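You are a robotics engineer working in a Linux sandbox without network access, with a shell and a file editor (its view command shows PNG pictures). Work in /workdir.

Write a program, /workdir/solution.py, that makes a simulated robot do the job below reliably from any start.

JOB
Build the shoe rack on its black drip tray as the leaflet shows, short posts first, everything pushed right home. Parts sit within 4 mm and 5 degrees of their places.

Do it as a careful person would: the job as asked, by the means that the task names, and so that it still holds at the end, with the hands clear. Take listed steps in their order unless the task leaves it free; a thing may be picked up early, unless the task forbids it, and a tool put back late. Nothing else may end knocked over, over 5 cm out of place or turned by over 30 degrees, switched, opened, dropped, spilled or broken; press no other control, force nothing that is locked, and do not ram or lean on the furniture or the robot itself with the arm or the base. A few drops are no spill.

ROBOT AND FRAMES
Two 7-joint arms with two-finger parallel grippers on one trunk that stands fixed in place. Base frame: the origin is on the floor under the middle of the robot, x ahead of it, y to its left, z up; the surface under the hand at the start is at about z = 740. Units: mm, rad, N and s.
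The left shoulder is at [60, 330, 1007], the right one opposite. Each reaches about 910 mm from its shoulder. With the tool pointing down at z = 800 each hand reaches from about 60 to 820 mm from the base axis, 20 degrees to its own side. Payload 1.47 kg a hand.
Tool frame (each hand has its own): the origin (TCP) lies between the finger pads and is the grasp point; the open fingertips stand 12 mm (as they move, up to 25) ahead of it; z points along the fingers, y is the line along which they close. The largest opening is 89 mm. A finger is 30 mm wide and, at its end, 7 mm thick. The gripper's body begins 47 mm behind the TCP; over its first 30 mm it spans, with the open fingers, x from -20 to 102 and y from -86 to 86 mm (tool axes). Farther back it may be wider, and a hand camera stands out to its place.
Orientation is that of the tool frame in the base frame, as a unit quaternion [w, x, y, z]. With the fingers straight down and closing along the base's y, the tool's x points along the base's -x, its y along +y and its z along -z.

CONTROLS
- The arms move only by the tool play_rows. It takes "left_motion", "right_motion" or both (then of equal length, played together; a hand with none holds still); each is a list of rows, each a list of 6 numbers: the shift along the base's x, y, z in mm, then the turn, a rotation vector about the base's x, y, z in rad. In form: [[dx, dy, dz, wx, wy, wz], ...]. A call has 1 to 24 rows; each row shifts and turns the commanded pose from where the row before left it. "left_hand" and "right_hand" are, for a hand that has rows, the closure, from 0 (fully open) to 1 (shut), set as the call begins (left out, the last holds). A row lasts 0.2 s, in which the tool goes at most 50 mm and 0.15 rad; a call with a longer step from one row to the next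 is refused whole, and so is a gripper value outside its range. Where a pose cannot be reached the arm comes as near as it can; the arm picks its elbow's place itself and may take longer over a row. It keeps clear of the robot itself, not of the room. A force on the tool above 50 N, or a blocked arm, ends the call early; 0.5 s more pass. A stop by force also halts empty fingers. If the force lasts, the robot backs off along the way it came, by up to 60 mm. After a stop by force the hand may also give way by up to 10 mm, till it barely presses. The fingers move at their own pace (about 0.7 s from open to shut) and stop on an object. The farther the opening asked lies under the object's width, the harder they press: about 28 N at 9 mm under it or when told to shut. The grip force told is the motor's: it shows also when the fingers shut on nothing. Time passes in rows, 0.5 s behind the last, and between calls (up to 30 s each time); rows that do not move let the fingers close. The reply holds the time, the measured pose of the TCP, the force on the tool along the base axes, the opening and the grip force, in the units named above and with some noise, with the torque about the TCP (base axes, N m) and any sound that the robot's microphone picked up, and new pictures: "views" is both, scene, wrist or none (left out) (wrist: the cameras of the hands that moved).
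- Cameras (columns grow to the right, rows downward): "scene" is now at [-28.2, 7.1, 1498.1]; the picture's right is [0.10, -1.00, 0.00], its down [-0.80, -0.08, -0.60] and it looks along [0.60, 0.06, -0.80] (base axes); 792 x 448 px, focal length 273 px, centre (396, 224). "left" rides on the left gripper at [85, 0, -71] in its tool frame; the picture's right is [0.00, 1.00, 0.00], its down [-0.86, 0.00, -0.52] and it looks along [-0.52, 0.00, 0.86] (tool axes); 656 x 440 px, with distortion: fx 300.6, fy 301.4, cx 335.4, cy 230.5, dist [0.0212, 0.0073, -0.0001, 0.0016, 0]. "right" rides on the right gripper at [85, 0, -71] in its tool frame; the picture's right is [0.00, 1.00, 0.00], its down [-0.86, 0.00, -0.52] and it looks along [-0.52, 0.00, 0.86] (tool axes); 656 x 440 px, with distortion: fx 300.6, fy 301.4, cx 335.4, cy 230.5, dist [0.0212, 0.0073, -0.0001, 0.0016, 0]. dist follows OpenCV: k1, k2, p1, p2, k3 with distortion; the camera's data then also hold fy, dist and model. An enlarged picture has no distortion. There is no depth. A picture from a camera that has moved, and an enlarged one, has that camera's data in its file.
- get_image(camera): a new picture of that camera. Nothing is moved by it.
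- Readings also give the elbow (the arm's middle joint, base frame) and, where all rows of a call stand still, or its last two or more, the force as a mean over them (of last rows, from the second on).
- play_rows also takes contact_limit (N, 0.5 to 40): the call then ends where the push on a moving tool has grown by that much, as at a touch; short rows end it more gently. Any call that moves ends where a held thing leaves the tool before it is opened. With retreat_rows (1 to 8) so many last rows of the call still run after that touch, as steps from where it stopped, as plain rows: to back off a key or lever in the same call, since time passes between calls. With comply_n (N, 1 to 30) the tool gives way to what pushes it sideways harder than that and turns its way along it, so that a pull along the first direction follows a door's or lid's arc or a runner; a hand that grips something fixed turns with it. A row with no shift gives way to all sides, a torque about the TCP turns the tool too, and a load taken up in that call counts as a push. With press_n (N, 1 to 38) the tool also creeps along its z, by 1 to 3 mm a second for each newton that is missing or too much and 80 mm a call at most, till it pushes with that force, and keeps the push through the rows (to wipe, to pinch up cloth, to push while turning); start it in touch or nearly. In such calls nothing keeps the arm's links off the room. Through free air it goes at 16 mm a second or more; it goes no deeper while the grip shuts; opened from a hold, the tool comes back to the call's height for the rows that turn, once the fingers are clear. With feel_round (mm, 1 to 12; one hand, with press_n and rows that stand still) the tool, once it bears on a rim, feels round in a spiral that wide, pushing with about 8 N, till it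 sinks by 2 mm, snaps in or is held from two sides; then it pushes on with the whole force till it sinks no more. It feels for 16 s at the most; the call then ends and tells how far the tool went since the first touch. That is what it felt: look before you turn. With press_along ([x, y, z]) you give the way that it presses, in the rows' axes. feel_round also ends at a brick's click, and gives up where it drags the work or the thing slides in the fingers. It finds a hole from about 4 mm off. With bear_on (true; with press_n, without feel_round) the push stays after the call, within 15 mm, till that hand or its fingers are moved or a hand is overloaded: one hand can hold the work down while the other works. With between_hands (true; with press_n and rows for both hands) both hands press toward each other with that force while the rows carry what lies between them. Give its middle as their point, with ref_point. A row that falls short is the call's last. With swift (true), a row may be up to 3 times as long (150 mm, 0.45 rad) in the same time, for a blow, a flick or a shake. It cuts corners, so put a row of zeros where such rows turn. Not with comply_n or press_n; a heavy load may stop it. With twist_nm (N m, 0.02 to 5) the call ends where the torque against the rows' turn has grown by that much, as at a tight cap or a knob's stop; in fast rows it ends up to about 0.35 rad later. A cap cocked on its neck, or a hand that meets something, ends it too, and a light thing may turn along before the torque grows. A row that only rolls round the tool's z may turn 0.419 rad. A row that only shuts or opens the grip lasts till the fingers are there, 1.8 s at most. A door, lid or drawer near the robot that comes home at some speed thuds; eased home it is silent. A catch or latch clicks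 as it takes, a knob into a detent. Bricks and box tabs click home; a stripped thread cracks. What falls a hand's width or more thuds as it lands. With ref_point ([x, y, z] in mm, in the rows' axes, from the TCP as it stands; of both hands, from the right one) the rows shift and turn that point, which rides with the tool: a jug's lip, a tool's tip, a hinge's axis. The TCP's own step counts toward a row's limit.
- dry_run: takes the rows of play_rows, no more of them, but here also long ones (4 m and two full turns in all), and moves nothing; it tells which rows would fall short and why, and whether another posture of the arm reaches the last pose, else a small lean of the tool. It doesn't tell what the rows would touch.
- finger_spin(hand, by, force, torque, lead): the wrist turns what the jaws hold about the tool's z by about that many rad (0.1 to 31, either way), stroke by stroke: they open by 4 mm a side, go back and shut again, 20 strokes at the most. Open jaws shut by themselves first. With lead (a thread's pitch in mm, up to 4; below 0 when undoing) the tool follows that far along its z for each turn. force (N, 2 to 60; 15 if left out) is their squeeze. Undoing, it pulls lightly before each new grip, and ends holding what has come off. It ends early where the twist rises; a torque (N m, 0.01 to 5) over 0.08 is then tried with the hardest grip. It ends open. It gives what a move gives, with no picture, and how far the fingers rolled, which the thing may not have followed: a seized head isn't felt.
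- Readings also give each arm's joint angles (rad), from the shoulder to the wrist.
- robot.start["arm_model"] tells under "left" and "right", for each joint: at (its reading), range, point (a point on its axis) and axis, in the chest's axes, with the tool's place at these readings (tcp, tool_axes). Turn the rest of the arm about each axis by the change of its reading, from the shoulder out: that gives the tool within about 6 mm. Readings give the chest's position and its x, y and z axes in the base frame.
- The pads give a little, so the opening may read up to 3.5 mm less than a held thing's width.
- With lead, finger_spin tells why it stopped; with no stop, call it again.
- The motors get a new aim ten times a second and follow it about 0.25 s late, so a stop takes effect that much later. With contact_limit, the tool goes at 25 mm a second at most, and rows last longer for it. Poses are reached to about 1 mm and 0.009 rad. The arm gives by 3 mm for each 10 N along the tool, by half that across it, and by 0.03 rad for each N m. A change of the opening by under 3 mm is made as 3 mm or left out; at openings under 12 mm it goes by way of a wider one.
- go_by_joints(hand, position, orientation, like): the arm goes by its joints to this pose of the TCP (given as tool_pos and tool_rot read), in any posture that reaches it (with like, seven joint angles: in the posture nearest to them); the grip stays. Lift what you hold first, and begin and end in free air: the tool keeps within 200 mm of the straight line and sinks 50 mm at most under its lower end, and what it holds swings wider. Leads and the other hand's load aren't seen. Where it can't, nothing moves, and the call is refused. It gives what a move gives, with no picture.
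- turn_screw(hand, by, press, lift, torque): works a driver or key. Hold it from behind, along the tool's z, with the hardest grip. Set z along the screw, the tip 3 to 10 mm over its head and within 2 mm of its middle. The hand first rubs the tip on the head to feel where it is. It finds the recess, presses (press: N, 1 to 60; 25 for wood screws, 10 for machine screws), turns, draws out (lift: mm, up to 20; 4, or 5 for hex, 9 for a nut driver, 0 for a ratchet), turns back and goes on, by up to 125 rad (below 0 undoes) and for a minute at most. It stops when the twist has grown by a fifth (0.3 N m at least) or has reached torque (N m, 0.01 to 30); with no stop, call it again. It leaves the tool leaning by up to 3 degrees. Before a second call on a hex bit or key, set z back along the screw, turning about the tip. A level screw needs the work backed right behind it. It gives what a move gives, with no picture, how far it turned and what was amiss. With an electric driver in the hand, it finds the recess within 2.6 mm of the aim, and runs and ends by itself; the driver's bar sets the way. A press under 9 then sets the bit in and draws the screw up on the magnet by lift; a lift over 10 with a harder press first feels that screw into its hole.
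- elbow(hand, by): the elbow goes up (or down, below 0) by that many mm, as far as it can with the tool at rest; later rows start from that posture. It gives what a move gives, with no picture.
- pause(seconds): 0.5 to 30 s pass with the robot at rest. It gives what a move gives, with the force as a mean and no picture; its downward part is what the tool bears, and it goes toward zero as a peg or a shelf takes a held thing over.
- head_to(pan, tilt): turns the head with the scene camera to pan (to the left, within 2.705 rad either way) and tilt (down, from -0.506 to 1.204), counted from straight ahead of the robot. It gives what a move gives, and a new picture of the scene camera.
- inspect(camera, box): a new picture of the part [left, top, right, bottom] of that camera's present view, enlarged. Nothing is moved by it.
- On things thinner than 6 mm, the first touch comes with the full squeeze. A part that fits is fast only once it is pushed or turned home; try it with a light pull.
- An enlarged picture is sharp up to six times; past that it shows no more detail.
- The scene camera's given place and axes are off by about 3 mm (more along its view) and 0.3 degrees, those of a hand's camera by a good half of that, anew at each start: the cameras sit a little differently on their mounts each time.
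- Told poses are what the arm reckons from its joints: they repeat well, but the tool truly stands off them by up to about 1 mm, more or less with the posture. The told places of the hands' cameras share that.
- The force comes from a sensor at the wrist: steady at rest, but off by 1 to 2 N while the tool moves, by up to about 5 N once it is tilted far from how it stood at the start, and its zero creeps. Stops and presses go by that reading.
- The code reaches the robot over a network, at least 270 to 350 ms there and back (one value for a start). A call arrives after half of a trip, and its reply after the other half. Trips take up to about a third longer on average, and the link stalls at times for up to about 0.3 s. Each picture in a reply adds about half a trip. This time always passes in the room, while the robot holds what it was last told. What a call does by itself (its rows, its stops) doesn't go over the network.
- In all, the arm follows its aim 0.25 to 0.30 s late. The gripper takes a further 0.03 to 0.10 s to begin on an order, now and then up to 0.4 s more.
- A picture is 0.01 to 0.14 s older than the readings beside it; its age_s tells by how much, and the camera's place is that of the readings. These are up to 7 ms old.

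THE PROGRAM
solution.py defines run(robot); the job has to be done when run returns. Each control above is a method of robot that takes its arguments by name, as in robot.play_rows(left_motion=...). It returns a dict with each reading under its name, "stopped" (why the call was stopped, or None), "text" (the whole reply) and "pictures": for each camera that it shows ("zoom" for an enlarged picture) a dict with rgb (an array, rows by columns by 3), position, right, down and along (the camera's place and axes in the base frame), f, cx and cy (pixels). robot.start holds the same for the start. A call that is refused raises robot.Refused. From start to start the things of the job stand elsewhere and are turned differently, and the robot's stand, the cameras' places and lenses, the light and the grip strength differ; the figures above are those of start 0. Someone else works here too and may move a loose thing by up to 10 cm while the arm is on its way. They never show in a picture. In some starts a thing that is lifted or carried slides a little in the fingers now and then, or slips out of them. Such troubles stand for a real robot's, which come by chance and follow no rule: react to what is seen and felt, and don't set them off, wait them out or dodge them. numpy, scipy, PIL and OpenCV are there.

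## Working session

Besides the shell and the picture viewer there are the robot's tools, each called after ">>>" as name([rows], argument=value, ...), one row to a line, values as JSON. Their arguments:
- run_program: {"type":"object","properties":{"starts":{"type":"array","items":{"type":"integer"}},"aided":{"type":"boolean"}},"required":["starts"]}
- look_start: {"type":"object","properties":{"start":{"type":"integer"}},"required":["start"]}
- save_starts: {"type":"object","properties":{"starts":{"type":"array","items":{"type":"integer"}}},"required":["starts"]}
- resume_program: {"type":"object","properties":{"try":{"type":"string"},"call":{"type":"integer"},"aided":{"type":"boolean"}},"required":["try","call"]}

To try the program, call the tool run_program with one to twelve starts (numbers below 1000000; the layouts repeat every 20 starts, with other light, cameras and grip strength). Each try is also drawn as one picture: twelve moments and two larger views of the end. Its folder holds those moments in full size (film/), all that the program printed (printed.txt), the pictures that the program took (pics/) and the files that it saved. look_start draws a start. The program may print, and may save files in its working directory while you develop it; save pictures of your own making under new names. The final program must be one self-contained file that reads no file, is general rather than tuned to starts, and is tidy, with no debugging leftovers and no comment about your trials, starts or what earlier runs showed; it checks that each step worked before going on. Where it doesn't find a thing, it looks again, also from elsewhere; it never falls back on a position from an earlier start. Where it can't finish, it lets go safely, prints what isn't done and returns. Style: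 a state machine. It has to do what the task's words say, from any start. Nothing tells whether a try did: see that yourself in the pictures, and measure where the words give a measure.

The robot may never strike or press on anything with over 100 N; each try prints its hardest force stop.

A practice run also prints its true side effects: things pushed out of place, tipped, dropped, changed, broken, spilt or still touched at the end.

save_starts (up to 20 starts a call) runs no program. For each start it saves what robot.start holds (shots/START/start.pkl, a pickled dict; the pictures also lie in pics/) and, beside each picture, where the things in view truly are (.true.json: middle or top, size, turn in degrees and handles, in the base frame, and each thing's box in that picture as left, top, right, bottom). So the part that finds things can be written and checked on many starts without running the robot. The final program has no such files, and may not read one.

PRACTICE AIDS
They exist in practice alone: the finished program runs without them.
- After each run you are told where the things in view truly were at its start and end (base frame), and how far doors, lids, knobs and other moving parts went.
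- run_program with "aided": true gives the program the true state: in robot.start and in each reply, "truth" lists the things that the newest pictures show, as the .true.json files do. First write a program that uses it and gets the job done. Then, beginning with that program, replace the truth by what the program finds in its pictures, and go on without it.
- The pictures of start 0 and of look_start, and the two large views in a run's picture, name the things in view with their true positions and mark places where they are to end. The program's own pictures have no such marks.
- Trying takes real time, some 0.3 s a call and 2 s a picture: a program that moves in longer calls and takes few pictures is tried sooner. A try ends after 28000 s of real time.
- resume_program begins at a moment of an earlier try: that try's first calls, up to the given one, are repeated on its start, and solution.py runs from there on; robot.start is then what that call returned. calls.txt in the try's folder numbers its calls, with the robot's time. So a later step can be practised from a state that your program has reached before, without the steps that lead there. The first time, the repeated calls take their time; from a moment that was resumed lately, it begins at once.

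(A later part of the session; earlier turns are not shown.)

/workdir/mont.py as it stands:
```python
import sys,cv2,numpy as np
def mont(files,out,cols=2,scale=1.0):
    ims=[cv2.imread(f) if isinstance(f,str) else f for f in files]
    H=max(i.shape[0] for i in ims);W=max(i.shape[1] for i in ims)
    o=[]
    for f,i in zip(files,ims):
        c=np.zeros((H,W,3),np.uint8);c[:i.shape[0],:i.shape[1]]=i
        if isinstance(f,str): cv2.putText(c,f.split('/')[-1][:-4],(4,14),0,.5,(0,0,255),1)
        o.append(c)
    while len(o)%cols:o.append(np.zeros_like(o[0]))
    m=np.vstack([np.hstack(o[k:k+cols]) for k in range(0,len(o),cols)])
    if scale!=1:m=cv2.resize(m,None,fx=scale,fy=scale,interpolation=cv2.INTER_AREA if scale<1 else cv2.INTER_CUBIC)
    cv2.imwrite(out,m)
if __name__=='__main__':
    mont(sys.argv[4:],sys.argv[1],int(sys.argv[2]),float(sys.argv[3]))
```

View /workdir/tmp/a.png

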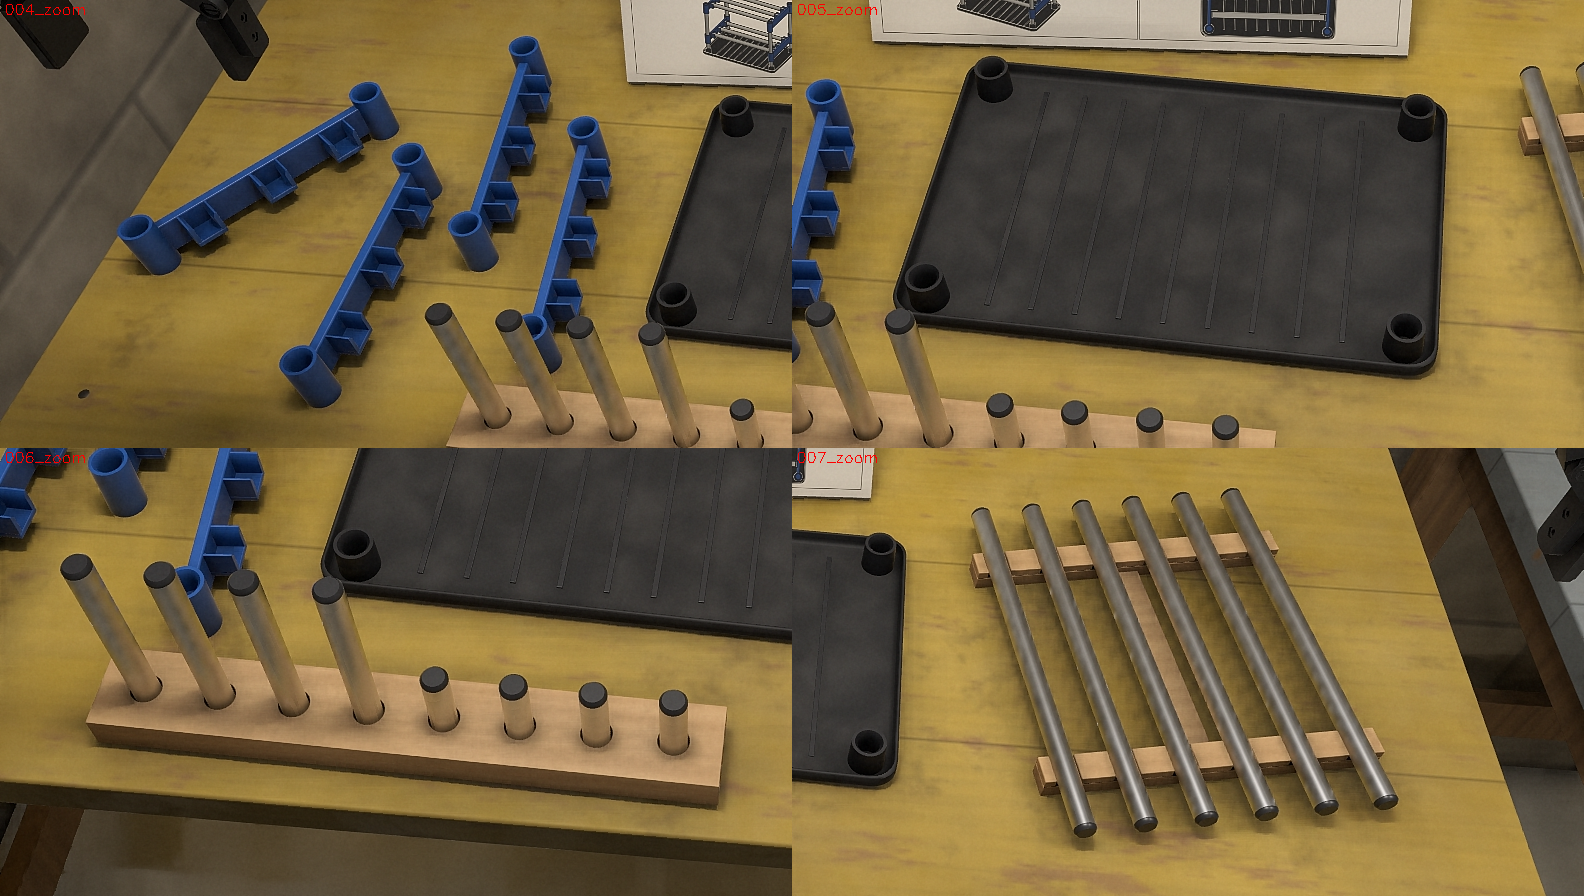

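View /workdir/tmp/b.png

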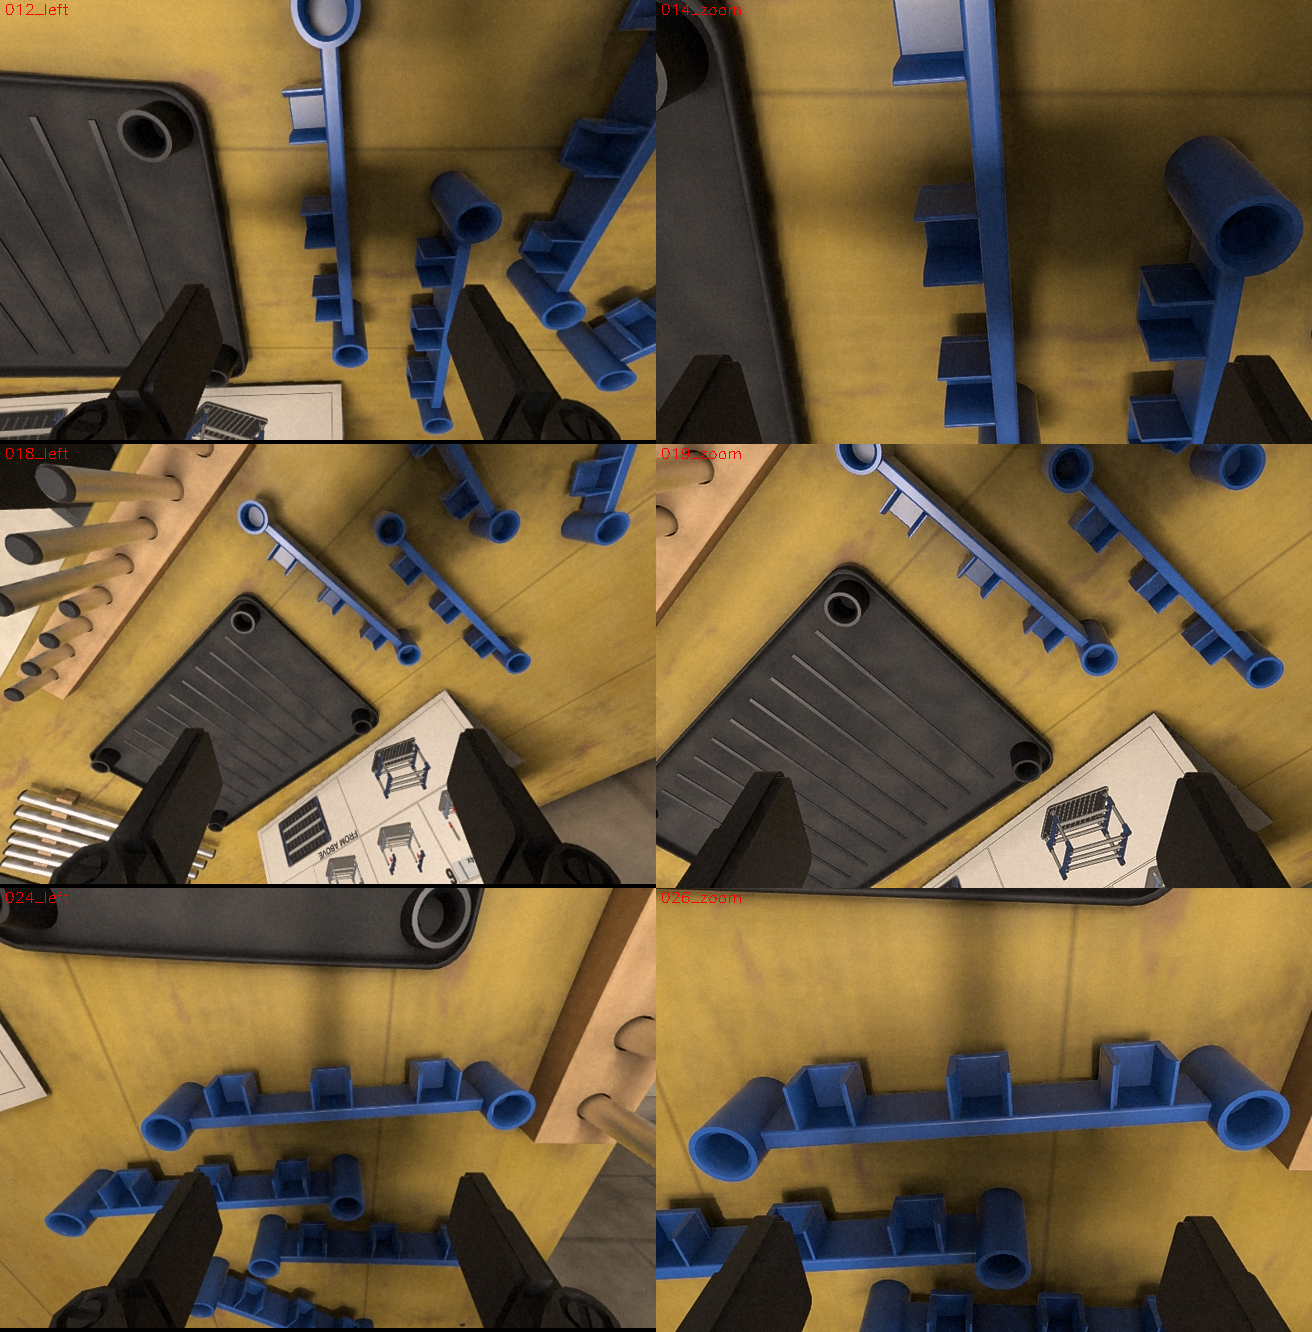

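View /workdir/tmp/c.png

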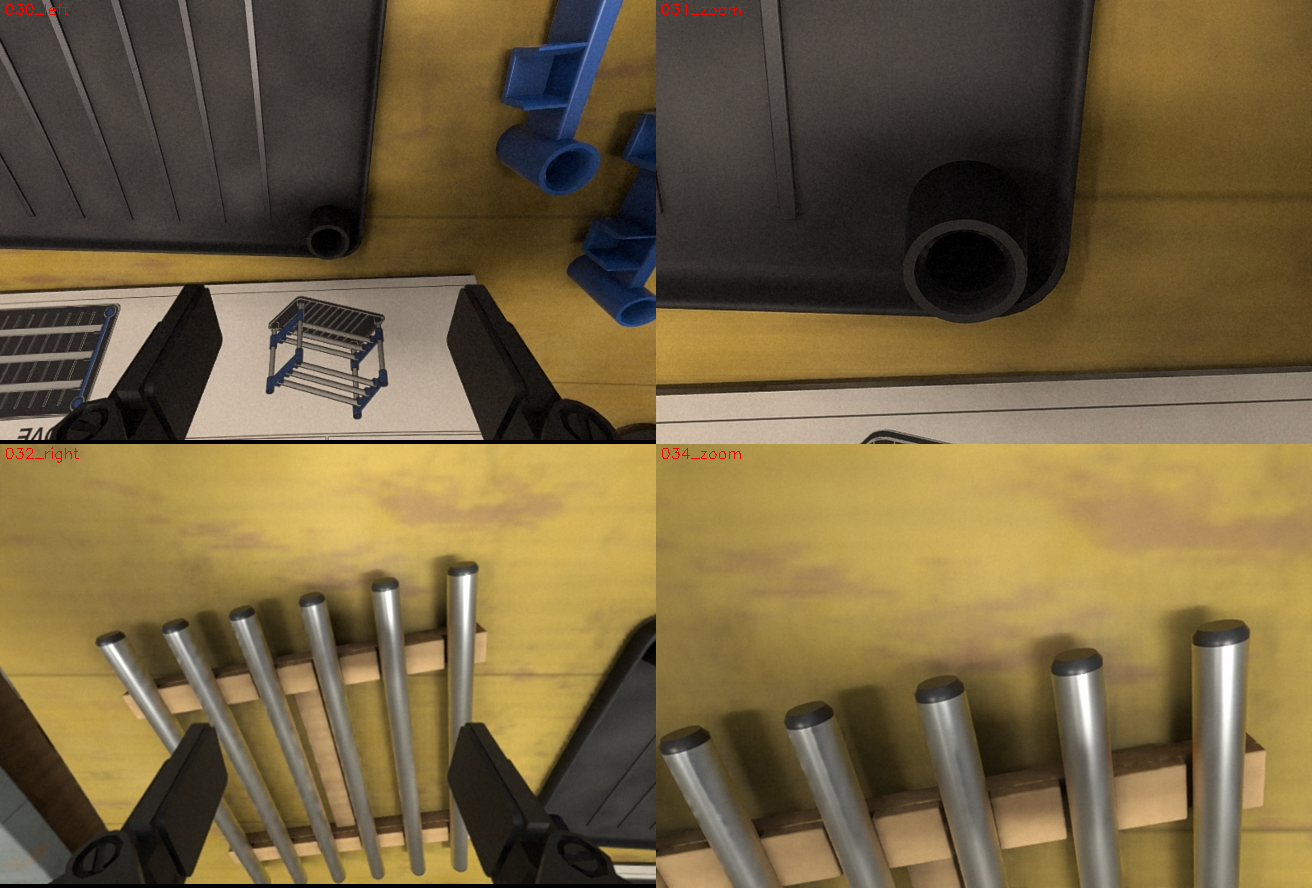

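```bash
cd /workdir; grep -v "^right_\|^chest\|^head\|torque\|gripper_force\|finger_gap" runs/002_start0/printed.txt | sed -n 20,170p | cut -c1-400
```

```text
left_tool_rot: [0.0, -0.001, 1.0, 0.0]
left_force: [-0.2, -0.6, 0.1]
left_joint angles: [1.164, 0.072, -0.712, 1.733, 0.049, 1.354, -2.698]
left_elbow: [116.0, 288.0, 1295.9]
left joints allow a turn about the tool's z of: [0.349, -5.76]
2.04 times; it has an f, cx and cy of its own
{'position': array([ 416. ,  101.5, 1122.8]), 'right': array([-1.6e-03,  1.0e+00, -2.0e-04]), 'down': array([0.8558, 0.0015, 0.5172]), 'along': array([ 5.172e-01,  7.000e-04, -8.558e-01]), 'f': 614.5, 'cx': 329.5, 'cy': 21.4, 'age_s': 0.032} (444, 656, 3)
clock: 15.4
left_tool_pos: [534.9, 349.6, 950.2]
left_tool_rot: [0.0, 0.002, 1.0, 0.0]
left_force: [-0.1, -1.3, 0.4]
left_joint angles: [1.716, -0.269, -1.667, 2.04, -0.3, 1.094, -2.958]
left_elbow: [124.0, 404.0, 1288.1]
left joints allow a turn about the tool's z of: [0.524, -6.109]
clock: 17.1
left_tool_pos: [534.8, 351.7, 849.0]
left_tool_rot: [-0.001, 0.0, 1.0, 0.0]
left_force: [0.2, -0.8, 0.2]
left_joint angles: [1.934, -0.503, -1.904, 2.15, -0.613, 0.913, -2.749]
left_elbow: [162.0, 458.0, 1255.0]
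left joints allow a turn about the tool's z of: [0.524, -6.109]
clock: 19.8
left_tool_pos: [535.8, 351.1, 1000.6]
left_tool_rot: [0.001, 0.0, 1.0, 0.0]
left_force: [0.1, 0.0, 0.6]
left_joint angles: [1.637, -0.44, -1.475, 1.923, -0.457, 1.292, -2.836]
left_elbow: [120.0, 445.9, 1273.9]
left joints allow a turn about the tool's z of: [0.524, -6.283]
clock: 23.0
left_tool_pos: [534.4, 351.0, 999.0]
left_tool_rot: [-0.001, 0.382, 0.924, -0.002]
left_force: [0.0, -0.5, 0.2]
left_joint angles: [2.243, -1.73, -0.778, 1.815, -1.541, 2.374, -3.061]
left_elbow: [273.0, 537.9, 998.0]
left hand out of reach, approached as far as the arm can: row 7 (row 7: joint 7 at its end (1 is at the shoulder); short by 1.0 mm and 0.14 rad)
left joints allow a turn about the tool's z of: [0.0, -6.109]
clock: 24.1
left_tool_pos: [534.3, 351.0, 999.0]
left_tool_rot: [-0.001, 0.382, 0.924, -0.002]
left_force: [-0.1, -0.3, 0.3]
left_joint angles: [2.243, -1.73, -0.778, 1.815, -1.541, 2.374, -3.061]
left_elbow: [273.0, 537.9, 998.0]
left hand out of reach, approached as far as the arm can: row 1 (row 1: joint 7 at its end (1 is at the shoulder); short by 24.0 mm and 0.14 rad)
left joints allow a turn about the tool's z of: [0.0, -6.109]
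clock: 26.0
left_tool_pos: [534.3, 351.0, 999.0]
left_tool_rot: [-0.001, 0.382, 0.924, -0.002]
left_force: [-0.2, -0.3, 0.2]
left_joint angles: [2.243, -1.73, -0.778, 1.815, -1.541, 2.374, -3.061]
left_elbow: [273.0, 537.9, 998.0]
left hand out of reach, approached as far as the arm can: row 1 (row 1: joint 7 at its end (1 is at the shoulder); short by 0.0 mm and 0.14 rad)
left joints allow a turn about the tool's z of: [0.0, -6.109]
clock: 28.1
left_tool_pos: [535.2, 351.8, 1000.1]
left_tool_rot: [-0.001, -0.004, 1.0, 0.001]
left_force: [-0.1, -0.1, 0.2]
left_joint angles: [2.234, -1.714, -0.791, 1.812, -1.534, 2.363, -2.272]
left_elbow: [271.2, 540.1, 1002.0]
left joints allow a turn about the tool's z of: [0.698, -5.236]
clock: 31.4
left_tool_pos: [535.2, 350.1, 1000.1]
left_tool_rot: [0.001, 0.707, -0.707, 0.0]
left_force: [0.1, -0.2, 0.4]
left_joint angles: [2.224, -1.702, -0.805, 1.81, -1.517, 2.344, -0.709]
left_elbow: [270.1, 541.0, 1005.0]
left joints allow a turn about the tool's z of: [2.269, -5.411]
clock: 33.2
left_tool_pos: [534.7, 350.6, 859.4]
left_tool_rot: [0.0, -0.706, 0.708, 0.001]
left_force: [-0.3, 0.0, 0.2]
left_joint angles: [1.929, -1.714, -1.234, 2.053, -1.543, 1.937, -0.754]
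left_elbow: [209.1, 586.9, 983.0]
left joints allow a turn about the tool's z of: [2.269, -3.84]
clock: 35.7
left_tool_pos: [534.5, 351.1, 1001.2]
left_tool_rot: [0.001, -0.705, 0.709, 0.001]
left_force: [-0.1, -0.3, -0.3]
left_joint angles: [2.051, -1.485, -1.002, 1.824, -1.319, 2.094, -0.75]
left_elbow: [233.0, 566.1, 1060.1]
left joints allow a turn about the tool's z of: [2.269, -5.411]
clock: 39.2
left_tool_pos: [535.0, 350.8, 999.8]
left_tool_rot: [-0.003, -0.002, 1.0, -0.001]
left_force: [-0.2, -0.4, 0.2]
left_joint angles: [2.105, -1.562, -0.942, 1.813, -1.382, 2.178, -2.297]
left_elbow: [245.9, 560.0, 1039.9]
left joints allow a turn about the tool's z of: [0.698, -6.283]
clock: 41.3
left_tool_pos: [670.0, 254.8, 849.1]
left_tool_rot: [-0.001, 0.0, 1.0, 0.0]
left_force: [-0.3, -0.2, 0.3]
left_joint angles: [2.477, -1.663, -1.23, 1.449, -1.709, 1.897, -2.396]
left_elbow: [321.0, 472.0, 997.1]
left joints allow a turn about the tool's z of: [0.524, -5.585]
clock: 44.4
left_tool_pos: [669.9, 254.7, 849.4]
left_tool_rot: [0.001, 0.0, 1.0, -0.001]
left_force: [-0.2, -0.2, 0.1]
left_joint angles: [2.473, -1.665, -1.23, 1.454, -1.71, 1.894, -2.396]
left_elbow: [321.0, 473.1, 997.0]
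right joints allow a turn about the tool's z of: [5.934, -0.698]
[{"name": "rack drip tray", "centre": [579.0, 95.0, 754.0], "size": [365.0, 240.0, 28.0], "yaw": -92.0, "tilt": 0, "foot_top_z": [740.0, 768.0]}, {"name": "short post", "centre": [371.0, 180.0, 775.0], "size": [16.0, 16.0, 70.0], "yaw": -91.0, "tilt": 0, "foot_top_z": [740.0, 810.0]}, {"name": "short post", "centre": [370.0, 135.0, 775.0], "size": [16.0, 16.0, 70.0], "yaw": -91.0, "tilt": 0, "foot
```

View /workdir/runs/002_start0/film.png

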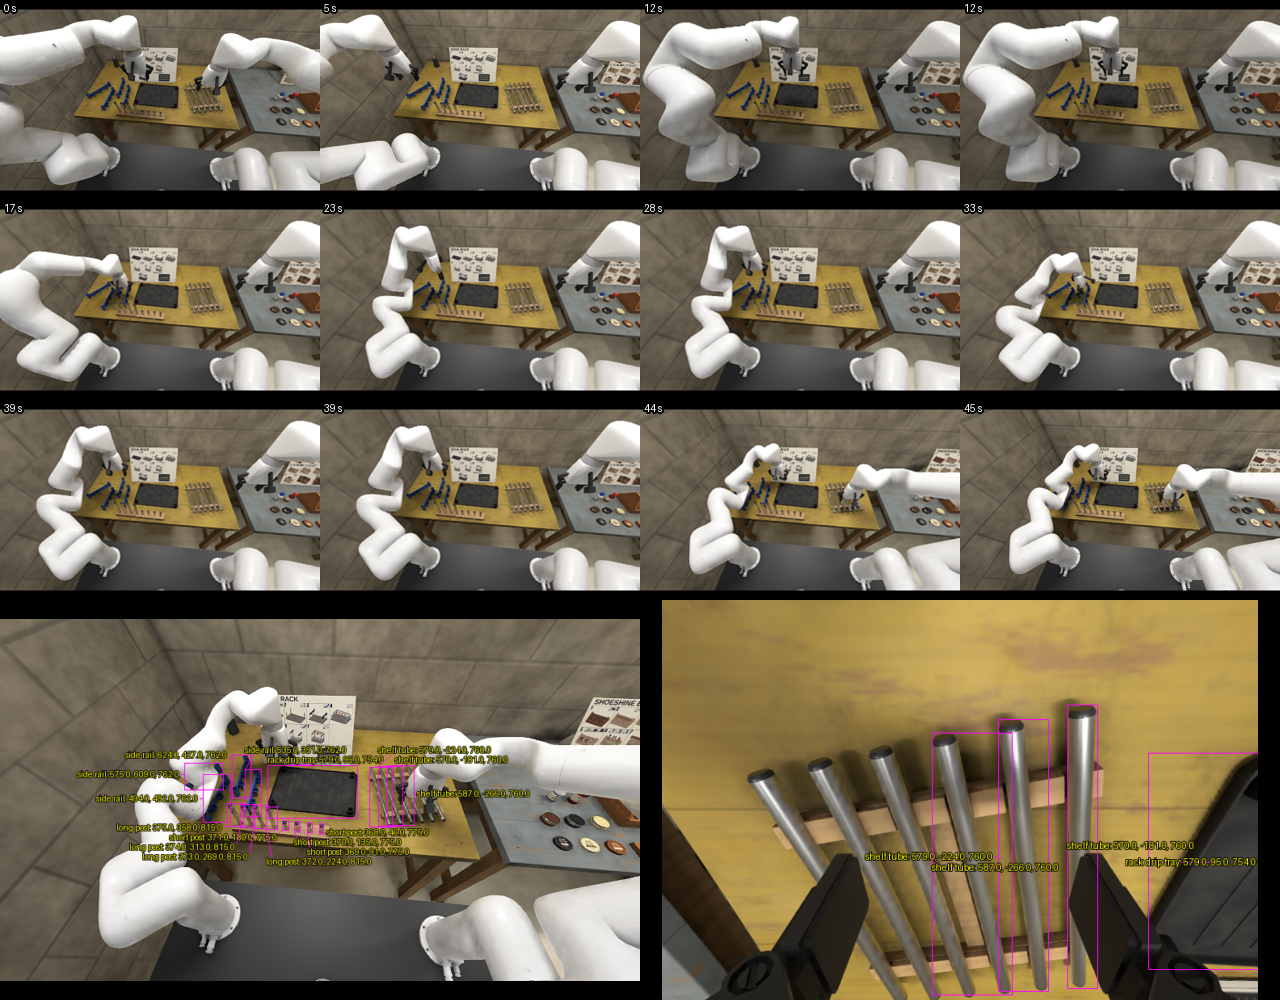

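```bash
cd /workdir; ls -la --time-style=full-iso runs/002_start0 | head; mkdir -p src
cat > src/kin0.py <<'E'
import numpy as np
from scipy.spatial.transform import Rotation as Rot
def unit(v):
    v=np.asarray(v,float); return v/np.linalg.norm(v,axis=-1,keepdims=True)
def rotv(w): return Rot.from_rotvec(w).as_matrix()
def rotz(a): return rotv([0,0,a])
def quat_R(q): return Rot.from_quat([q[1],q[2],q[3],q[0]]).as_matrix()
def R_quat(R):
    q=Rot.from_matrix(R).as_quat(); return [float(q[3]),float(q[0]),float(q[1]),float(q[2])]
def tool_R(heading,tilt):
    c,s=np.cos(tilt),np.sin(tilt)
    return rotz(heading)@np.array([[c,0,s],[0,-1,0],[s,0,-c]])
class Arm:
    def __init__(self,start,side):
        m=start['arm_model'][side]
        C=np.array(start['chest axes']).T; c=np.array(start['chest position'])
        self.at=np.array(m['at']); self.lo,self.hi=np.array(m['range']).T
        self.point=np.array(m['point'])@C.T+c; self.axis=unit(np.array(m['axis'])@C.T)
        self.tcp=C@m['tcp']+c; self.R=Rot.from_matrix(C@np.array(m['tool_axes']).T).as_matrix()
    def fk(self,q):
        q=np.atleast_2d(q); n=len(q)
        R=np.tile(np.eye(3),(n,1,1)); t=np.zeros((n,3)); P=[];A=[]
        for i in range(7):
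            P.append(R@self.point[i]+t); A.append(R@self.axis[i])
            r=rotv((q[:,i]-self.at[i])[:,None]*self.axis[i])
            R=R@r; t=P[-1]-R@self.point[i]
        return R@self.tcp+t,R@self.R,np.stack(P,1),np.stack(A,1)
    def ik(self,p,R,seed,rest=None,iters=60,margin=0.1):
        p=np.atleast_2d(p); R=R.reshape(-1,3,3); n=max(len(p),len(R))
        q=np.broadcast_to(seed,(n,7)).astype(float).copy()
        for k in range(iters+1):
            t,Q,P,A=self.fk(q)
            e=np.hstack([(p-t)/300,Rot.from_matrix(R@Q.transpose(0,2,1)).as_rotvec()])
            if k==iters: break
            J=np.concatenate([np.cross(A,t[:,None]-P)/300,A],2).transpose(0,2,1)
            Ji=J.transpose(0,2,1)@np.linalg.inv(J@J.transpose(0,2,1)+1e-3*np.eye(6))
            z=np.zeros_like(q) if rest is None or k>iters-12 else 0.2*(rest-q)*np.array([1,1,1,0,.3,0,0])
            z+=np.maximum(self.lo+.35-q,0)*.5*(k<=iters-12)-np.maximum(q-self.hi+.35,0)*.5*(k<=iters-12)
            d=(Ji@(e-(J@z[...,None])[...,0])[...,None])[...,0]+z
            d*=np.minimum(1,0.4/(np.abs(d).max(1,keepdims=True)+1e-9))
            q=np.clip(q+d,self.lo+margin,self.hi-margin)
        return q,np.linalg.norm(e,axis=1)*300
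E
python3 - <<'E'
import sys,pickle,re,json; sys.path.insert(0,'src')
from kin0 import *
np.set_printoptions(precision=2,suppress=True,linewidth=160)
s=pickle.load(open('shots/0/start.pkl','rb'))
L=Arm(s,'left');Rr=Arm(s,'right')
txt=open('runs/002_start0/printed.txt').read()
for p,q in zip(re.findall(r'left_tool_pos: (.*)',txt),re.findall(r'left_joint angles: (.*)',txt)):
    print(L.fk(json.loads(q))[0][0]-json.loads(p),end=' ')
for A in (L,Rr):
    t,R,P,Ax=A.fk(np.zeros(7)); print('\n',t,'\n',R,'\n',P,'\n',Ax)
for i in range(20):
    s=pickle.load(open(f'shots/{i}/start.pkl','rb')); print(i,np.array(s['left_joint angles']),np.array(s['right_joint angles']),s['left_tool_rot'],s['right_tool_rot'])
E
```

```text
total 1456
drwxr-xr-x 4 agent agent    4096 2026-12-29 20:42:46.277386586 +0000 .
drwxr-xr-x 3 agent agent    4096 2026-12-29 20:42:13.453385201 +0000 ..
-rw-r--r-- 1 agent agent     502 1970-01-01 00:00:00.000000000 +0000 calls.txt
drwxr-xr-x 2 agent agent    4096 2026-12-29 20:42:46.269386585 +0000 film
-rw-r--r-- 1 agent agent 1442688 1970-01-01 00:00:00.000000000 +0000 film.png
drwxr-xr-x 2 agent agent    4096 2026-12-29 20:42:41.985073016 +0000 pics
-rw-r--r-- 1 agent agent   18425 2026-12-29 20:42:41.993386405 +0000 printed.txt
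-rw-r--r-- 1 agent agent    2284 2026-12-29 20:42:13.476602145 +0000 solution.py
[-0.51  0.47 -0.45] [-0.57  0.93 -0.35] [-0.18  0.35 -0.45] [-0.16  0.1  -0.46] [0.13 0.38 0.07] [-0.54  0.65 -0.2 ] [-0.3   0.34 -0.26] [-0.2   0.34 -0.26] [-0.2   0.34 -0.26] [-0.36  0.51 -0.31] [-0.25  0.36 -0.3 ] [-0.49  0.04 -0.35] [-0.53 -0.23 -0.62] [-0.21  0.87 -0.06] [-0.31 -0.08  0.4 ] [-0.23  0.41 -0.14] 
 [[ -41.12  329.96 1889.23]] 
 [[[-1.  0.  0.]
  [-0. -1. -0.]
  [ 0. -0.  1.]]] 
 [[[  59.77  330.12 1006.8 ]
  [  59.77  330.12 1006.8 ]
  [  59.82  330.14 1299.8 ]
  [ 112.32  330.19 1299.82]
  [  34.85  330.09 1642.36]
  [  34.85  330.09 1642.36]
  [ -41.13  330.05 1739.43]]] 
 [[[ 0.  0. -1.]
  [-0.  1.  0.]
  [-0.  0. -1.]
  [-0.  1. -0.]
  [-0. -0. -1.]
  [-0.  1.  0.]
  [-0.  0. -1.]]]

 [[ -40.92 -330.   1889.22]] 
 [[[-1.  0.  0.]
  [-0. -1.  0.]
  [ 0.  0.  1.]]] 
 [[[  60.03 -329.88 1006.8 ]
  [  60.03 -329.88 1006.8 ]
  [  60.03 -329.94 1299.84]
  [ 112.51 -329.91 1299.82]
  [  35.04 -329.87 1642.34]
  [  35.04 -329.87 1642.34]
  [ -40.92 -329.94 1739.42]]] 
 [[[ 0.  0.  1.]
  [-0.  1.  0.]
  [ 0. -0.  1.]
  [-0.  1. -0.]
  [ 0.  0.  1.]
  [-0.  1. -0.]
  [ 0.  0.  1.]]]
0 [ 0.68 -0.27 -0.24  2.01 -0.07  1.4  -2.68] [ 1.39 -0.6  -0.83  2.19 -0.44  1.4  -2.41] [0.0, 0.0, 1.0, 0.0] [0.001, -0.001, 1.0, 0.0]
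1 [ 0.77 -0.31 -0.13  2.07 -0.04  1.38 -2.49] [ 1.19 -0.54 -0.97  2.14 -0.45  1.35 -2.74] [0.001, 0.0, 1.0, 0.001] [0.0, -0.001, 1.0, 0.0]
2 [ 0.64 -0.4  -0.26  2.08 -0.1   1.44 -2.73] [ 1.51 -0.36 -0.9   1.99 -0.29  1.39 -2.44] [0.0, 0.0, 1.0, -0.001] [0.001, 0.0, 1.0, 0.0]
3 [ 0.48 -0.08  0.05  1.91  0.01  1.31 -2.61] [ 1.32 -0.4  -1.01  2.17 -0.36  1.22 -2.67] [0.0, -0.001, 1.0, 0.0] [0.0, -0.001, 1.0, 0.001]
4 [ 0.7  -0.2  -0.23  2.03 -0.05  1.31 -2.65] [ 1.05 -0.42 -0.38  2.09 -0.16  1.45 -2.42] [0.0, -0.002, 1.0, 0.0] [0.0, -0.001, 1.0, -0.001]
5 [ 1.51 -0.56 -1.12  2.15 -0.52  1.3  -2.53] [-0.51  0.14 -0.21  1.56  0.03  1.45  2.42] [0.001, -0.001, 1.0, 0.0] [0.0, 0.0, 1.0, 0.0]
6 [ 0.91 -0.64 -0.51  2.19 -0.29  1.54 -2.64] [ 1.45 -0.35 -0.87  2.05 -0.27  1.32 -2.46] [-0.001, -0.002, 1.0, -0.001] [0.0, 0.0, 1.0, 0.0]
7 [ 1.35 -0.39 -1.13  2.14 -0.38  1.2  -2.75] [ 0.85 -0.31 -0.2   2.04 -0.06  1.41 -2.47] [0.0, 0.0, 1.0, 0.0] [0.0, 0.0, 1.0, 0.0]
8 [ 1.31 -0.39 -0.88  2.11 -0.3   1.3  -2.59] [ 1.35 -0.65 -0.81  2.23 -0.46  1.42 -2.41] [0.0, 0.0, 1.0, 0.0] [0.001, 0.0, 1.0, 0.0]
9 [ 0.75 -0.14 -0.25  2.11 -0.04  1.17 -2.63] [ 1.44 -0.5  -0.84  2.06 -0.37  1.44 -2.43] [0.001, 0.0, 1.0, 0.0] [0.001, 0.0, 1.0, 0.0]
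10 [ 0.57 -0.15  0.13  1.94  0.02  1.35 -2.44] [-1.47 -0.21  1.22  2.05  0.21  1.17  2.8 ] [0.0, -0.001, 1.0, 0.0] [0.0, 0.0, 1.0, 0.0]
11 [ 0.7  -0.21 -0.23  2.06 -0.05  1.29 -2.65] [ 1.3  -0.75 -0.72  2.14 -0.46  1.61 -2.43] [0.001, 0.0, 1.0, 0.0] [0.001, -0.001, 1.0, -0.001]
12 [ 0.91 -0.14 -0.38  1.98 -0.05  1.29 -2.6 ] [ 1.3  -0.76 -0.71  2.14 -0.47  1.61 -2.43] [0.001, -0.001, 1.0, 0.0] [0.0, 0.001, 1.0, 0.0]
13 [ 0.47 -0.06  0.06  2.07  0.    1.13 -2.62] [-1.28  0.42  1.61  1.87 -0.44  1.31 -2.69] [-0.001, 0.0, 1.0, 0.001] [0.0, 0.0, 1.0, 0.0]
14 [ 0.77 -0.3  -0.12  2.07 -0.04  1.37 -2.48] [ 1.15 -0.64 -0.88  2.22 -0.49  1.39 -2.66] [0.0, 0.0, 1.0, 0.0] [0.0, 0.0, 1.0, 0.0]
15 [ 2.12 -0.59 -1.72  1.75 -0.6   1.34 -2.62] [ 1.4  -0.55 -0.86  2.22 -0.42  1.33 -2.42] [0.001, -0.001, 1.0, 0.0] [-0.001, 0.0, 1.0, -0.002]
16 [ 0.71 -0.15 -0.21  1.98 -0.03  1.31 -2.63] [ 1.42 -0.49 -0.85  2.13 -0.37  1.36 -2.43] [0.0, 0.0, 1.0, -0.001] [0.0, 0.0, 1.0, 0.0]
17 [ 0.5  -0.07  0.04  1.96  0.    1.25 -2.6 ] [ 1.39 -0.57 -0.8   2.09 -0.4   1.48 -2.43] [0.0, -0.001, 1.0, -0.001] [0.001, -0.001, 1.0, 0.0]
18 [ 1.58 -0.5  -1.18  2.13 -0.49  1.25 -2.53] [ 1.51 -0.36 -0.91  2.   -0.29  1.37 -2.44] [0.001, -0.001, 1.0, 0.0] [0.0, -0.001, 1.0, -0.002]
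19 [ 0.51 -0.03  0.06  1.88  0.    1.29 -2.57] [-1.03 -0.64  0.81  2.25  0.45  1.38  2.72] [0.001, 0.002, 1.0, 0.001] [0.0, -0.001, 1.0, 0.0]
```

```bash
cd /workdir; cat > src/exp1.py <<'E'
import json,pickle
REST=np.array([1.7,-0.7,-1.3,2.0,-0.6,1.3,0.4])
def run(robot):
    np.set_printoptions(precision=2,suppress=True,linewidth=160)
    st={'r':robot.start}
    arms={h:Arm(robot.start,h) for h in('left','right')}
    D=np.radians
    def show(h):
        r=st['r']; print('  t',r['clock'],r[h+'_tool_pos'],r[h+'_tool_rot'],r[h+'_joint angles'],r[h+'_elbow'],r['stopped'],[l for l in r['text'].split('\n') if not l.startswith(('left_','right_','clock','chest','head'))])
    def goj(h,p,hd,tl):
        R=tool_R(D(hd),D(tl)); q,e=arms[h].ik(np.array(p,float),R,REST,REST)
        print('goj',h,p,hd,tl,q[0],e)
        try: st['r']=robot.go_by_joints(hand=h,position=list(map(float,p)),orientation=R_quat(R),like=[float(x) for x in q[0]])
        except robot.Refused as ex: print('REFUSED',ex)
        show(h)
    def move(h,p,hd,tl,views=None,**kw):
        r=st['r']
        d=np.array(p,float)-np.array(r[h+'_tool_pos'])
        w=Rot.from_matrix(tool_R(D(hd),D(tl))@quat_R(r[h+'_tool_rot']).T).as_rotvec()
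        n=int(max(np.linalg.norm(d)/40,np.linalg.norm(w)/0.14))+1
        kw[h+'_motion']=[[*(d/n),*(w/n)]]*n
        if views: kw['views']=views
        print('move',h,p,hd,tl)
        st['r']=robot.play_rows(**kw); show(h)
        return st['r']
    def zoom(cam,P,z,tag):
        p=robot.get_image(camera=cam)['pictures'][cam]
        v=np.array(P)-p['position']; u=p['cx']+p['f']*(v@p['right'])/(v@p['along']); w=p['cy']+p['f']*(v@p['down'])/(v@p['along'])
        H,W=p['rgb'].shape[:2]
        a=int(np.clip(u-W/z/2,0,W-W/z)); b=int(np.clip(w-H/z/2,0,H-H/z))
        r=robot.inspect(camera=cam,box=[a,b,a+int(W/z),b+int(H/z)])
        pickle.dump((p,r['pictures']['zoom'],{k:v for k,v in st['r'].items() if k!='pictures'}),open(tag+'.pkl','wb'))
    goj('left',[450,400,1050],0,30)
    goj('right',[450,-350,1050],0,30)
    zoom('right',[580,-280,760],1.3,'tubes_hi')
    zoom('left',[535,400,760],1.3,'rails_hi')
    goj('left',[520,95,1000],0,30)
    zoom('left',[579,95,760],1.2,'tray_hi')
    for i,(x,y) in enumerate([(486,258),(475,-62),(671,-68),(683,252)]):
        move('left',[x-60,y,1000],0,30)
        move('left',[x-50,y,930 if i==0 else 840],0,30)
        zoom('left',[x,y,768],5,f'sock{i}')
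        move('left',[x-60,y,1000],0,30)
    move('left',[480,345,950],0,30)
    zoom('left',[535,351,770],1.8,'rail_top')
    move('left',[470,345,930],0,30)
    zoom('left',[440,345,784],6,'rail_sl')
    move('left',[560,345,830],0,30)
    zoom('left',[600,350,770],2,'rail_sl2')
    move('left',[560,345,1000],0,30)
    goj('left',[550,150,1000],0,0)
    goj('right',[550,-80,1060],90,70)
    zoom('right',[550,150,1060],1.3,'hand_y0')
    move('left',[550,150,1000],0,0,left_hand=0.7)
    move('left',[550,150,1000],0,0)
    zoom('right',[550,150,1060],1.3,'hand_y1')
    move('left',[550,150,1000],90,0)
    zoom('right',[550,150,1060],1.3,'hand_x1')
    move('left',[550,150,1000],90,0,left_hand=1)
    zoom('right',[550,150,1060],1.3,'hand_x2')
    move('left',[550,150,1000],90,0,left_hand=0)
    zoom('right',[550,150,1060],1.3,'hand_x0')
    goj('left',[450,450,1050],0,30)
    goj('right',[600,-150,900],90,60)
    zoom('right',[800,100,850],1.0,'leaflet')
E
cat src/kin0.py src/exp1.py > solution.py
```

```text
(no output)
```

>>> run_program(starts=[0])

```text
start 0: the program ran to its end; ended at 88 s after 60 calls; force stops 0; side effects: none; picture: runs/003_start0/film.png
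truly, at the start (base frame, mm): rack drip tray middle [579.0, 95.0, 754.0], turned -92.0 degrees; short post middle [371.0, 180.0, 775.0], turned -91.0 degrees; short post middle [370.0, 135.0, 775.0], turned -91.0 degrees; short post middle [369.0, 91.0, 775.0], turned -91.0 degrees; short post middle [368.0, 46.0, 775.0], turned -91.0 degrees; side rail middle [535.0, 351.0, 762.0], turned -86.0 degrees; side rail middle [624.0, 427.0, 762.0], turned -86.0 degrees; shelf tube middle [570.0, -181.0, 760.0], turned 11.0 degrees; shelf tube middle [579.0, -224.0, 760.0], turned 11.0 degrees; shelf tube middle [587.0, -266.0, 760.0], turned 11.0 degrees; long post middle [375.0, 358.0, 815.0], turned -91.0 degrees; long post middle [374.0, 313.0, 815.0], turned -91.0 degrees; long post middle [373.0, 269.0, 815.0], turned -91.0 degrees; long post middle [372.0, 224.0, 815.0], turned -91.0 degrees; side rail middle [494.0, 492.0, 762.0], turned -92.0 degrees; side rail middle [575.0, 609.0, 762.0], turned -128.0 degrees
truly, at the end (base frame, mm): rack drip tray middle [579.0, 95.0, 754.0], turned -92.0 degrees; short post middle [371.0, 180.0, 775.0], turned -91.0 degrees; short post middle [370.0, 135.0, 775.0], turned -91.0 degrees; short post middle [369.0, 91.0, 775.0], turned -91.0 degrees; short post middle [368.0, 46.0, 775.0], turned -91.0 degrees; side rail middle [535.0, 351.0, 762.0], turned -86.0 degrees; side rail middle [624.0, 427.0, 762.0], turned -86.0 degrees; shelf tube middle [570.0, -181.0, 760.0], turned 11.0 degrees; shelf tube middle [579.0, -224.0, 760.0], turned 11.0 degrees; shelf tube middle [587.0, -266.0, 760.0], turned 11.0 degrees; long post middle [375.0, 358.0, 815.0], turned -91.0 degrees; long post middle [374.0, 313.0, 815.0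], turned -91.0 degrees; long post middle [373.0, 269.0, 815.0], turned -91.0 degrees; long post middle [372.0, 224.0, 815.0], turned -91.0 degrees; side rail middle [494.0, 492.0, 762.0], turned -92.0 degrees; side rail middle [575.0, 609.0, 762.0], turned -128.0 degrees
.966, -0.002, 0.259] [1.927, -0.412, -2.098, 2.381, -1.477, 0.208, 1.112] [152.1, 447.0, 1264.9] None ["left joints allow a turn about the tool's z of: [4.189, -3.316]"]
move left [560, 345, 1000] 0 30
  t 60.2 [559.8, 345.5, 999.4] [0.0, 0.966, -0.001, 0.258] [1.196, -0.574, -1.136, 2.335, -0.88, 0.675, 0.586] [52.9, 478.0, 1264.9] None ["left joints allow a turn about the tool's z of: [3.84, -2.967]"]
goj left [550, 150, 1000] 0 0 [ 2.34 -0.77 -1.54  1.7  -0.78  1.49  0.88] [0.]
  t 63.4 [550.2, 150.8, 999.4] [0.001, 1.0, 0.001, 0.0] [2.334, -0.747, -1.562, 1.709, -0.75, 1.475, 0.866] [235.1, 438.1, 1222.0] None []
goj right [550, -80, 1060] 90 70 [ 1.97 -1.08 -1.47  2.09  0.1   0.67 -1.38] [0.]
  t 66.9 [549.9, -79.7, 1059.6] [-0.404, 0.578, 0.58, 0.407] [1.977, -1.089, -1.471, 2.086, 0.096, 0.668, -1.374] [210.0, -546.0, 1146.9] None []
move left [550, 150, 1000] 0 0
  t 69.7 [549.9, 149.6, 1000.8] [0.001, 1.0, -0.001, 0.0] [2.337, -0.745, -1.562, 1.703, -0.749, 1.478, 0.862] [235.8, 436.9, 1221.9] None ["left joints allow a turn about the tool's z of: [4.189, -2.443]"]
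move left [550, 150, 1000] 0 0
  t 70.8 [549.7, 150.4, 999.9] [0.001, 1.0, -0.001, 0.0] [2.334, -0.747, -1.562, 1.709, -0.749, 1.475, 0.862] [235.0, 436.9, 1222.0] None ["left joints allow a turn about the tool's z of: [4.189, -2.443]"]
move left [550, 150, 1000] 90 0
  t 75.3 [550.0, 150.0, 999.9] [-0.002, 0.705, 0.709, -0.005] [2.398, -0.457, -1.82, 1.726, -0.449, 1.326, 2.244] [198.2, 388.0, 1264.2] None ["left joints allow a turn about the tool's z of: [5.76, -0.873]"]
move left [550, 150, 1000] 90 0
  t 77.6 [549.6, 150.0, 999.9] [-0.001, 0.709, 0.705, 0.003] [2.389, -0.447, -1.813, 1.738, -0.456, 1.318, 2.239] [196.0, 387.0, 1265.9] None ["left joints allow a turn about the tool's z of: [5.76, -0.873]"]
move left [550, 150, 1000] 90 0
  t 80.3 [550.6, 150.3, 1000.0] [0.001, 0.707, 0.707, 0.001] [2.386, -0.45, -1.812, 1.738, -0.452, 1.314, 2.241] [196.0, 388.0, 1265.0] None ["left joints allow a turn about the tool's z of: [5.76, -0.873]"]
goj left [450, 450, 1050] 0 30 [ 0.97 -1.24 -0.89  2.44 -1.07  1.23  0.46] [0.]
  t 85.4 [449.9, 449.5, 1049.7] [0.001, 0.966, 0.0, 0.26] [0.983, -1.262, -0.894, 2.445, -1.08, 1.248, 0.471] [-55.0, 577.0, 1126.9] None []
goj right [600, -150, 900] 90 60 [ 2.06 -1.21 -1.77  1.95 -0.17  0.74 -1.46] [0.]
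  t 86.9 [599.7, -150.2, 899.5] [-0.355, 0.611, 0.613, 0.354] [2.058, -1.23, -1.766, 1.946, -0.194, 0.747, -1.447] [236.2, -553.1, 1094.9] None []
```

```bash
cd /workdir; ls runs/003_start0 | tr '\n' ' '; head -14 runs/003_start0/printed.txt | cut -c1-220; cat > dv.py <<'E'
import pickle,cv2,numpy as np,sys
from mont import mont
def ld(run,tag): return pickle.load(open(f'{run}/{tag}.pkl','rb'))
def bgr(p): return np.ascontiguousarray(p['rgb'][:,:,::-1])
E
python3 -c "
from dv import *
R='runs/003_start0'
import glob,os
R=os.path.dirname(glob.glob(R+'/**/sock0.pkl',recursive=True)[0]); print(R)
mont([bgr(ld(R,t)[1]) for t in ['tubes_hi','rails_hi','tray_hi','rail_top','rail_sl','rail_sl2']],'tmp/a.png',2)
mont([bgr(ld(R,t)[1]) for t in ['sock0','sock1','sock2','sock3']],'tmp/b.png',2,0.7)
mont([bgr(ld(R,t)[1]) for t in ['hand_y0','hand_y1','hand_x1','hand_x2','hand_x0','leaflet']],'tmp/c.png',2)
"
```

```text
calls.txt film film.png hand_x0.pkl hand_x1.pkl hand_x2.pkl hand_y0.pkl hand_y1.pkl leaflet.pkl pics printed.txt rail_sl.pkl rail_sl2.pkl rail_top.pkl rails_hi.pkl sock0.pkl sock1.pkl sock2.pkl sock3.pkl solution.py tray_hi.pkl tubes_hi.pkl goj left [450, 400, 1050] 0 30 [ 1.07 -1.24 -0.84  2.48 -1.09  1.27  0.61] [0.]
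  t 4.6 [449.9, 400.1, 1049.4] [0.0, 0.966, 0.0, 0.258] [1.007, -1.187, -0.838, 2.492, -1.04, 1.203, 0.581] [-45.1, 569.1, 1149.1] None []
goj right [450, -350, 1050] 0 30 [ 1.18 -1.21 -0.81  2.5  -1.1   1.29  0.76] [0.]
  t 9.3 [449.4, -350.2, 1050.2] [0.0, 0.966, 0.0, 0.257] [1.114, -1.154, -0.792, 2.508, -1.049, 1.223, 0.728] [-18.2, -573.0, 1158.9] None []
goj left [520, 95, 1000] 0 30 [ 1.89 -0.44 -1.21  2.21 -0.99  0.88  1.21] [0.]
  t 13.6 [520.2, 95.2, 1000.1] [-0.002, 0.966, 0.003, 0.258] [1.826, -0.372, -1.168, 2.213, -0.923, 0.833, 1.18] [129.1, 402.0, 1287.9] None []
move left [426, 258, 1000] 0 30
  t 16.7 [426.0, 258.3, 999.8] [0.001, 0.965, -0.003, 0.261] [1.225, -1.065, -0.771, 2.665, -1.112, 1.119, 1.028] [13.9, 566.0, 1182.0] None ["left joints allow a turn about the tool's z of: [4.189, -3.665]"]
move left [436, 258, 930] 0 30
  t 18.0 [435.7, 258.0, 929.9] [0.002, 0.966, -0.003, 0.257] [1.237, -0.967, -0.981, 2.747, -1.316, 0.929, 1.129] [28.1, 557.0, 1197.1] None ["left joints allow a turn about the tool's z of: [4.189, -3.665]"]
move left [426, 258, 1000] 0 30
  t 20.4 [425.8, 257.8, 1000.3] [0.001, 0.966, 0.001, 0.258] [1.223, -1.054, -0.766, 2.66, -1.101, 1.117, 1.031] [14.1, 565.0, 1183.9] None ["left joints allow a turn about the tool's z of: [4.189, -3.665]"]
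move left [415, -62, 1000] 0 30
  t 23.8 [416.3, -61.6, 1000.4] [-0.001, 0.965, 0.003, 0.261] [1.777, -0.024, -0.796, 2.087, -0.613, 0.859, 1.344] [91.1, 294.1, 1301.0] None ["left joints allow a turn about the tool's z of: [4.363, -1.571]"]
runs/003_start0
```

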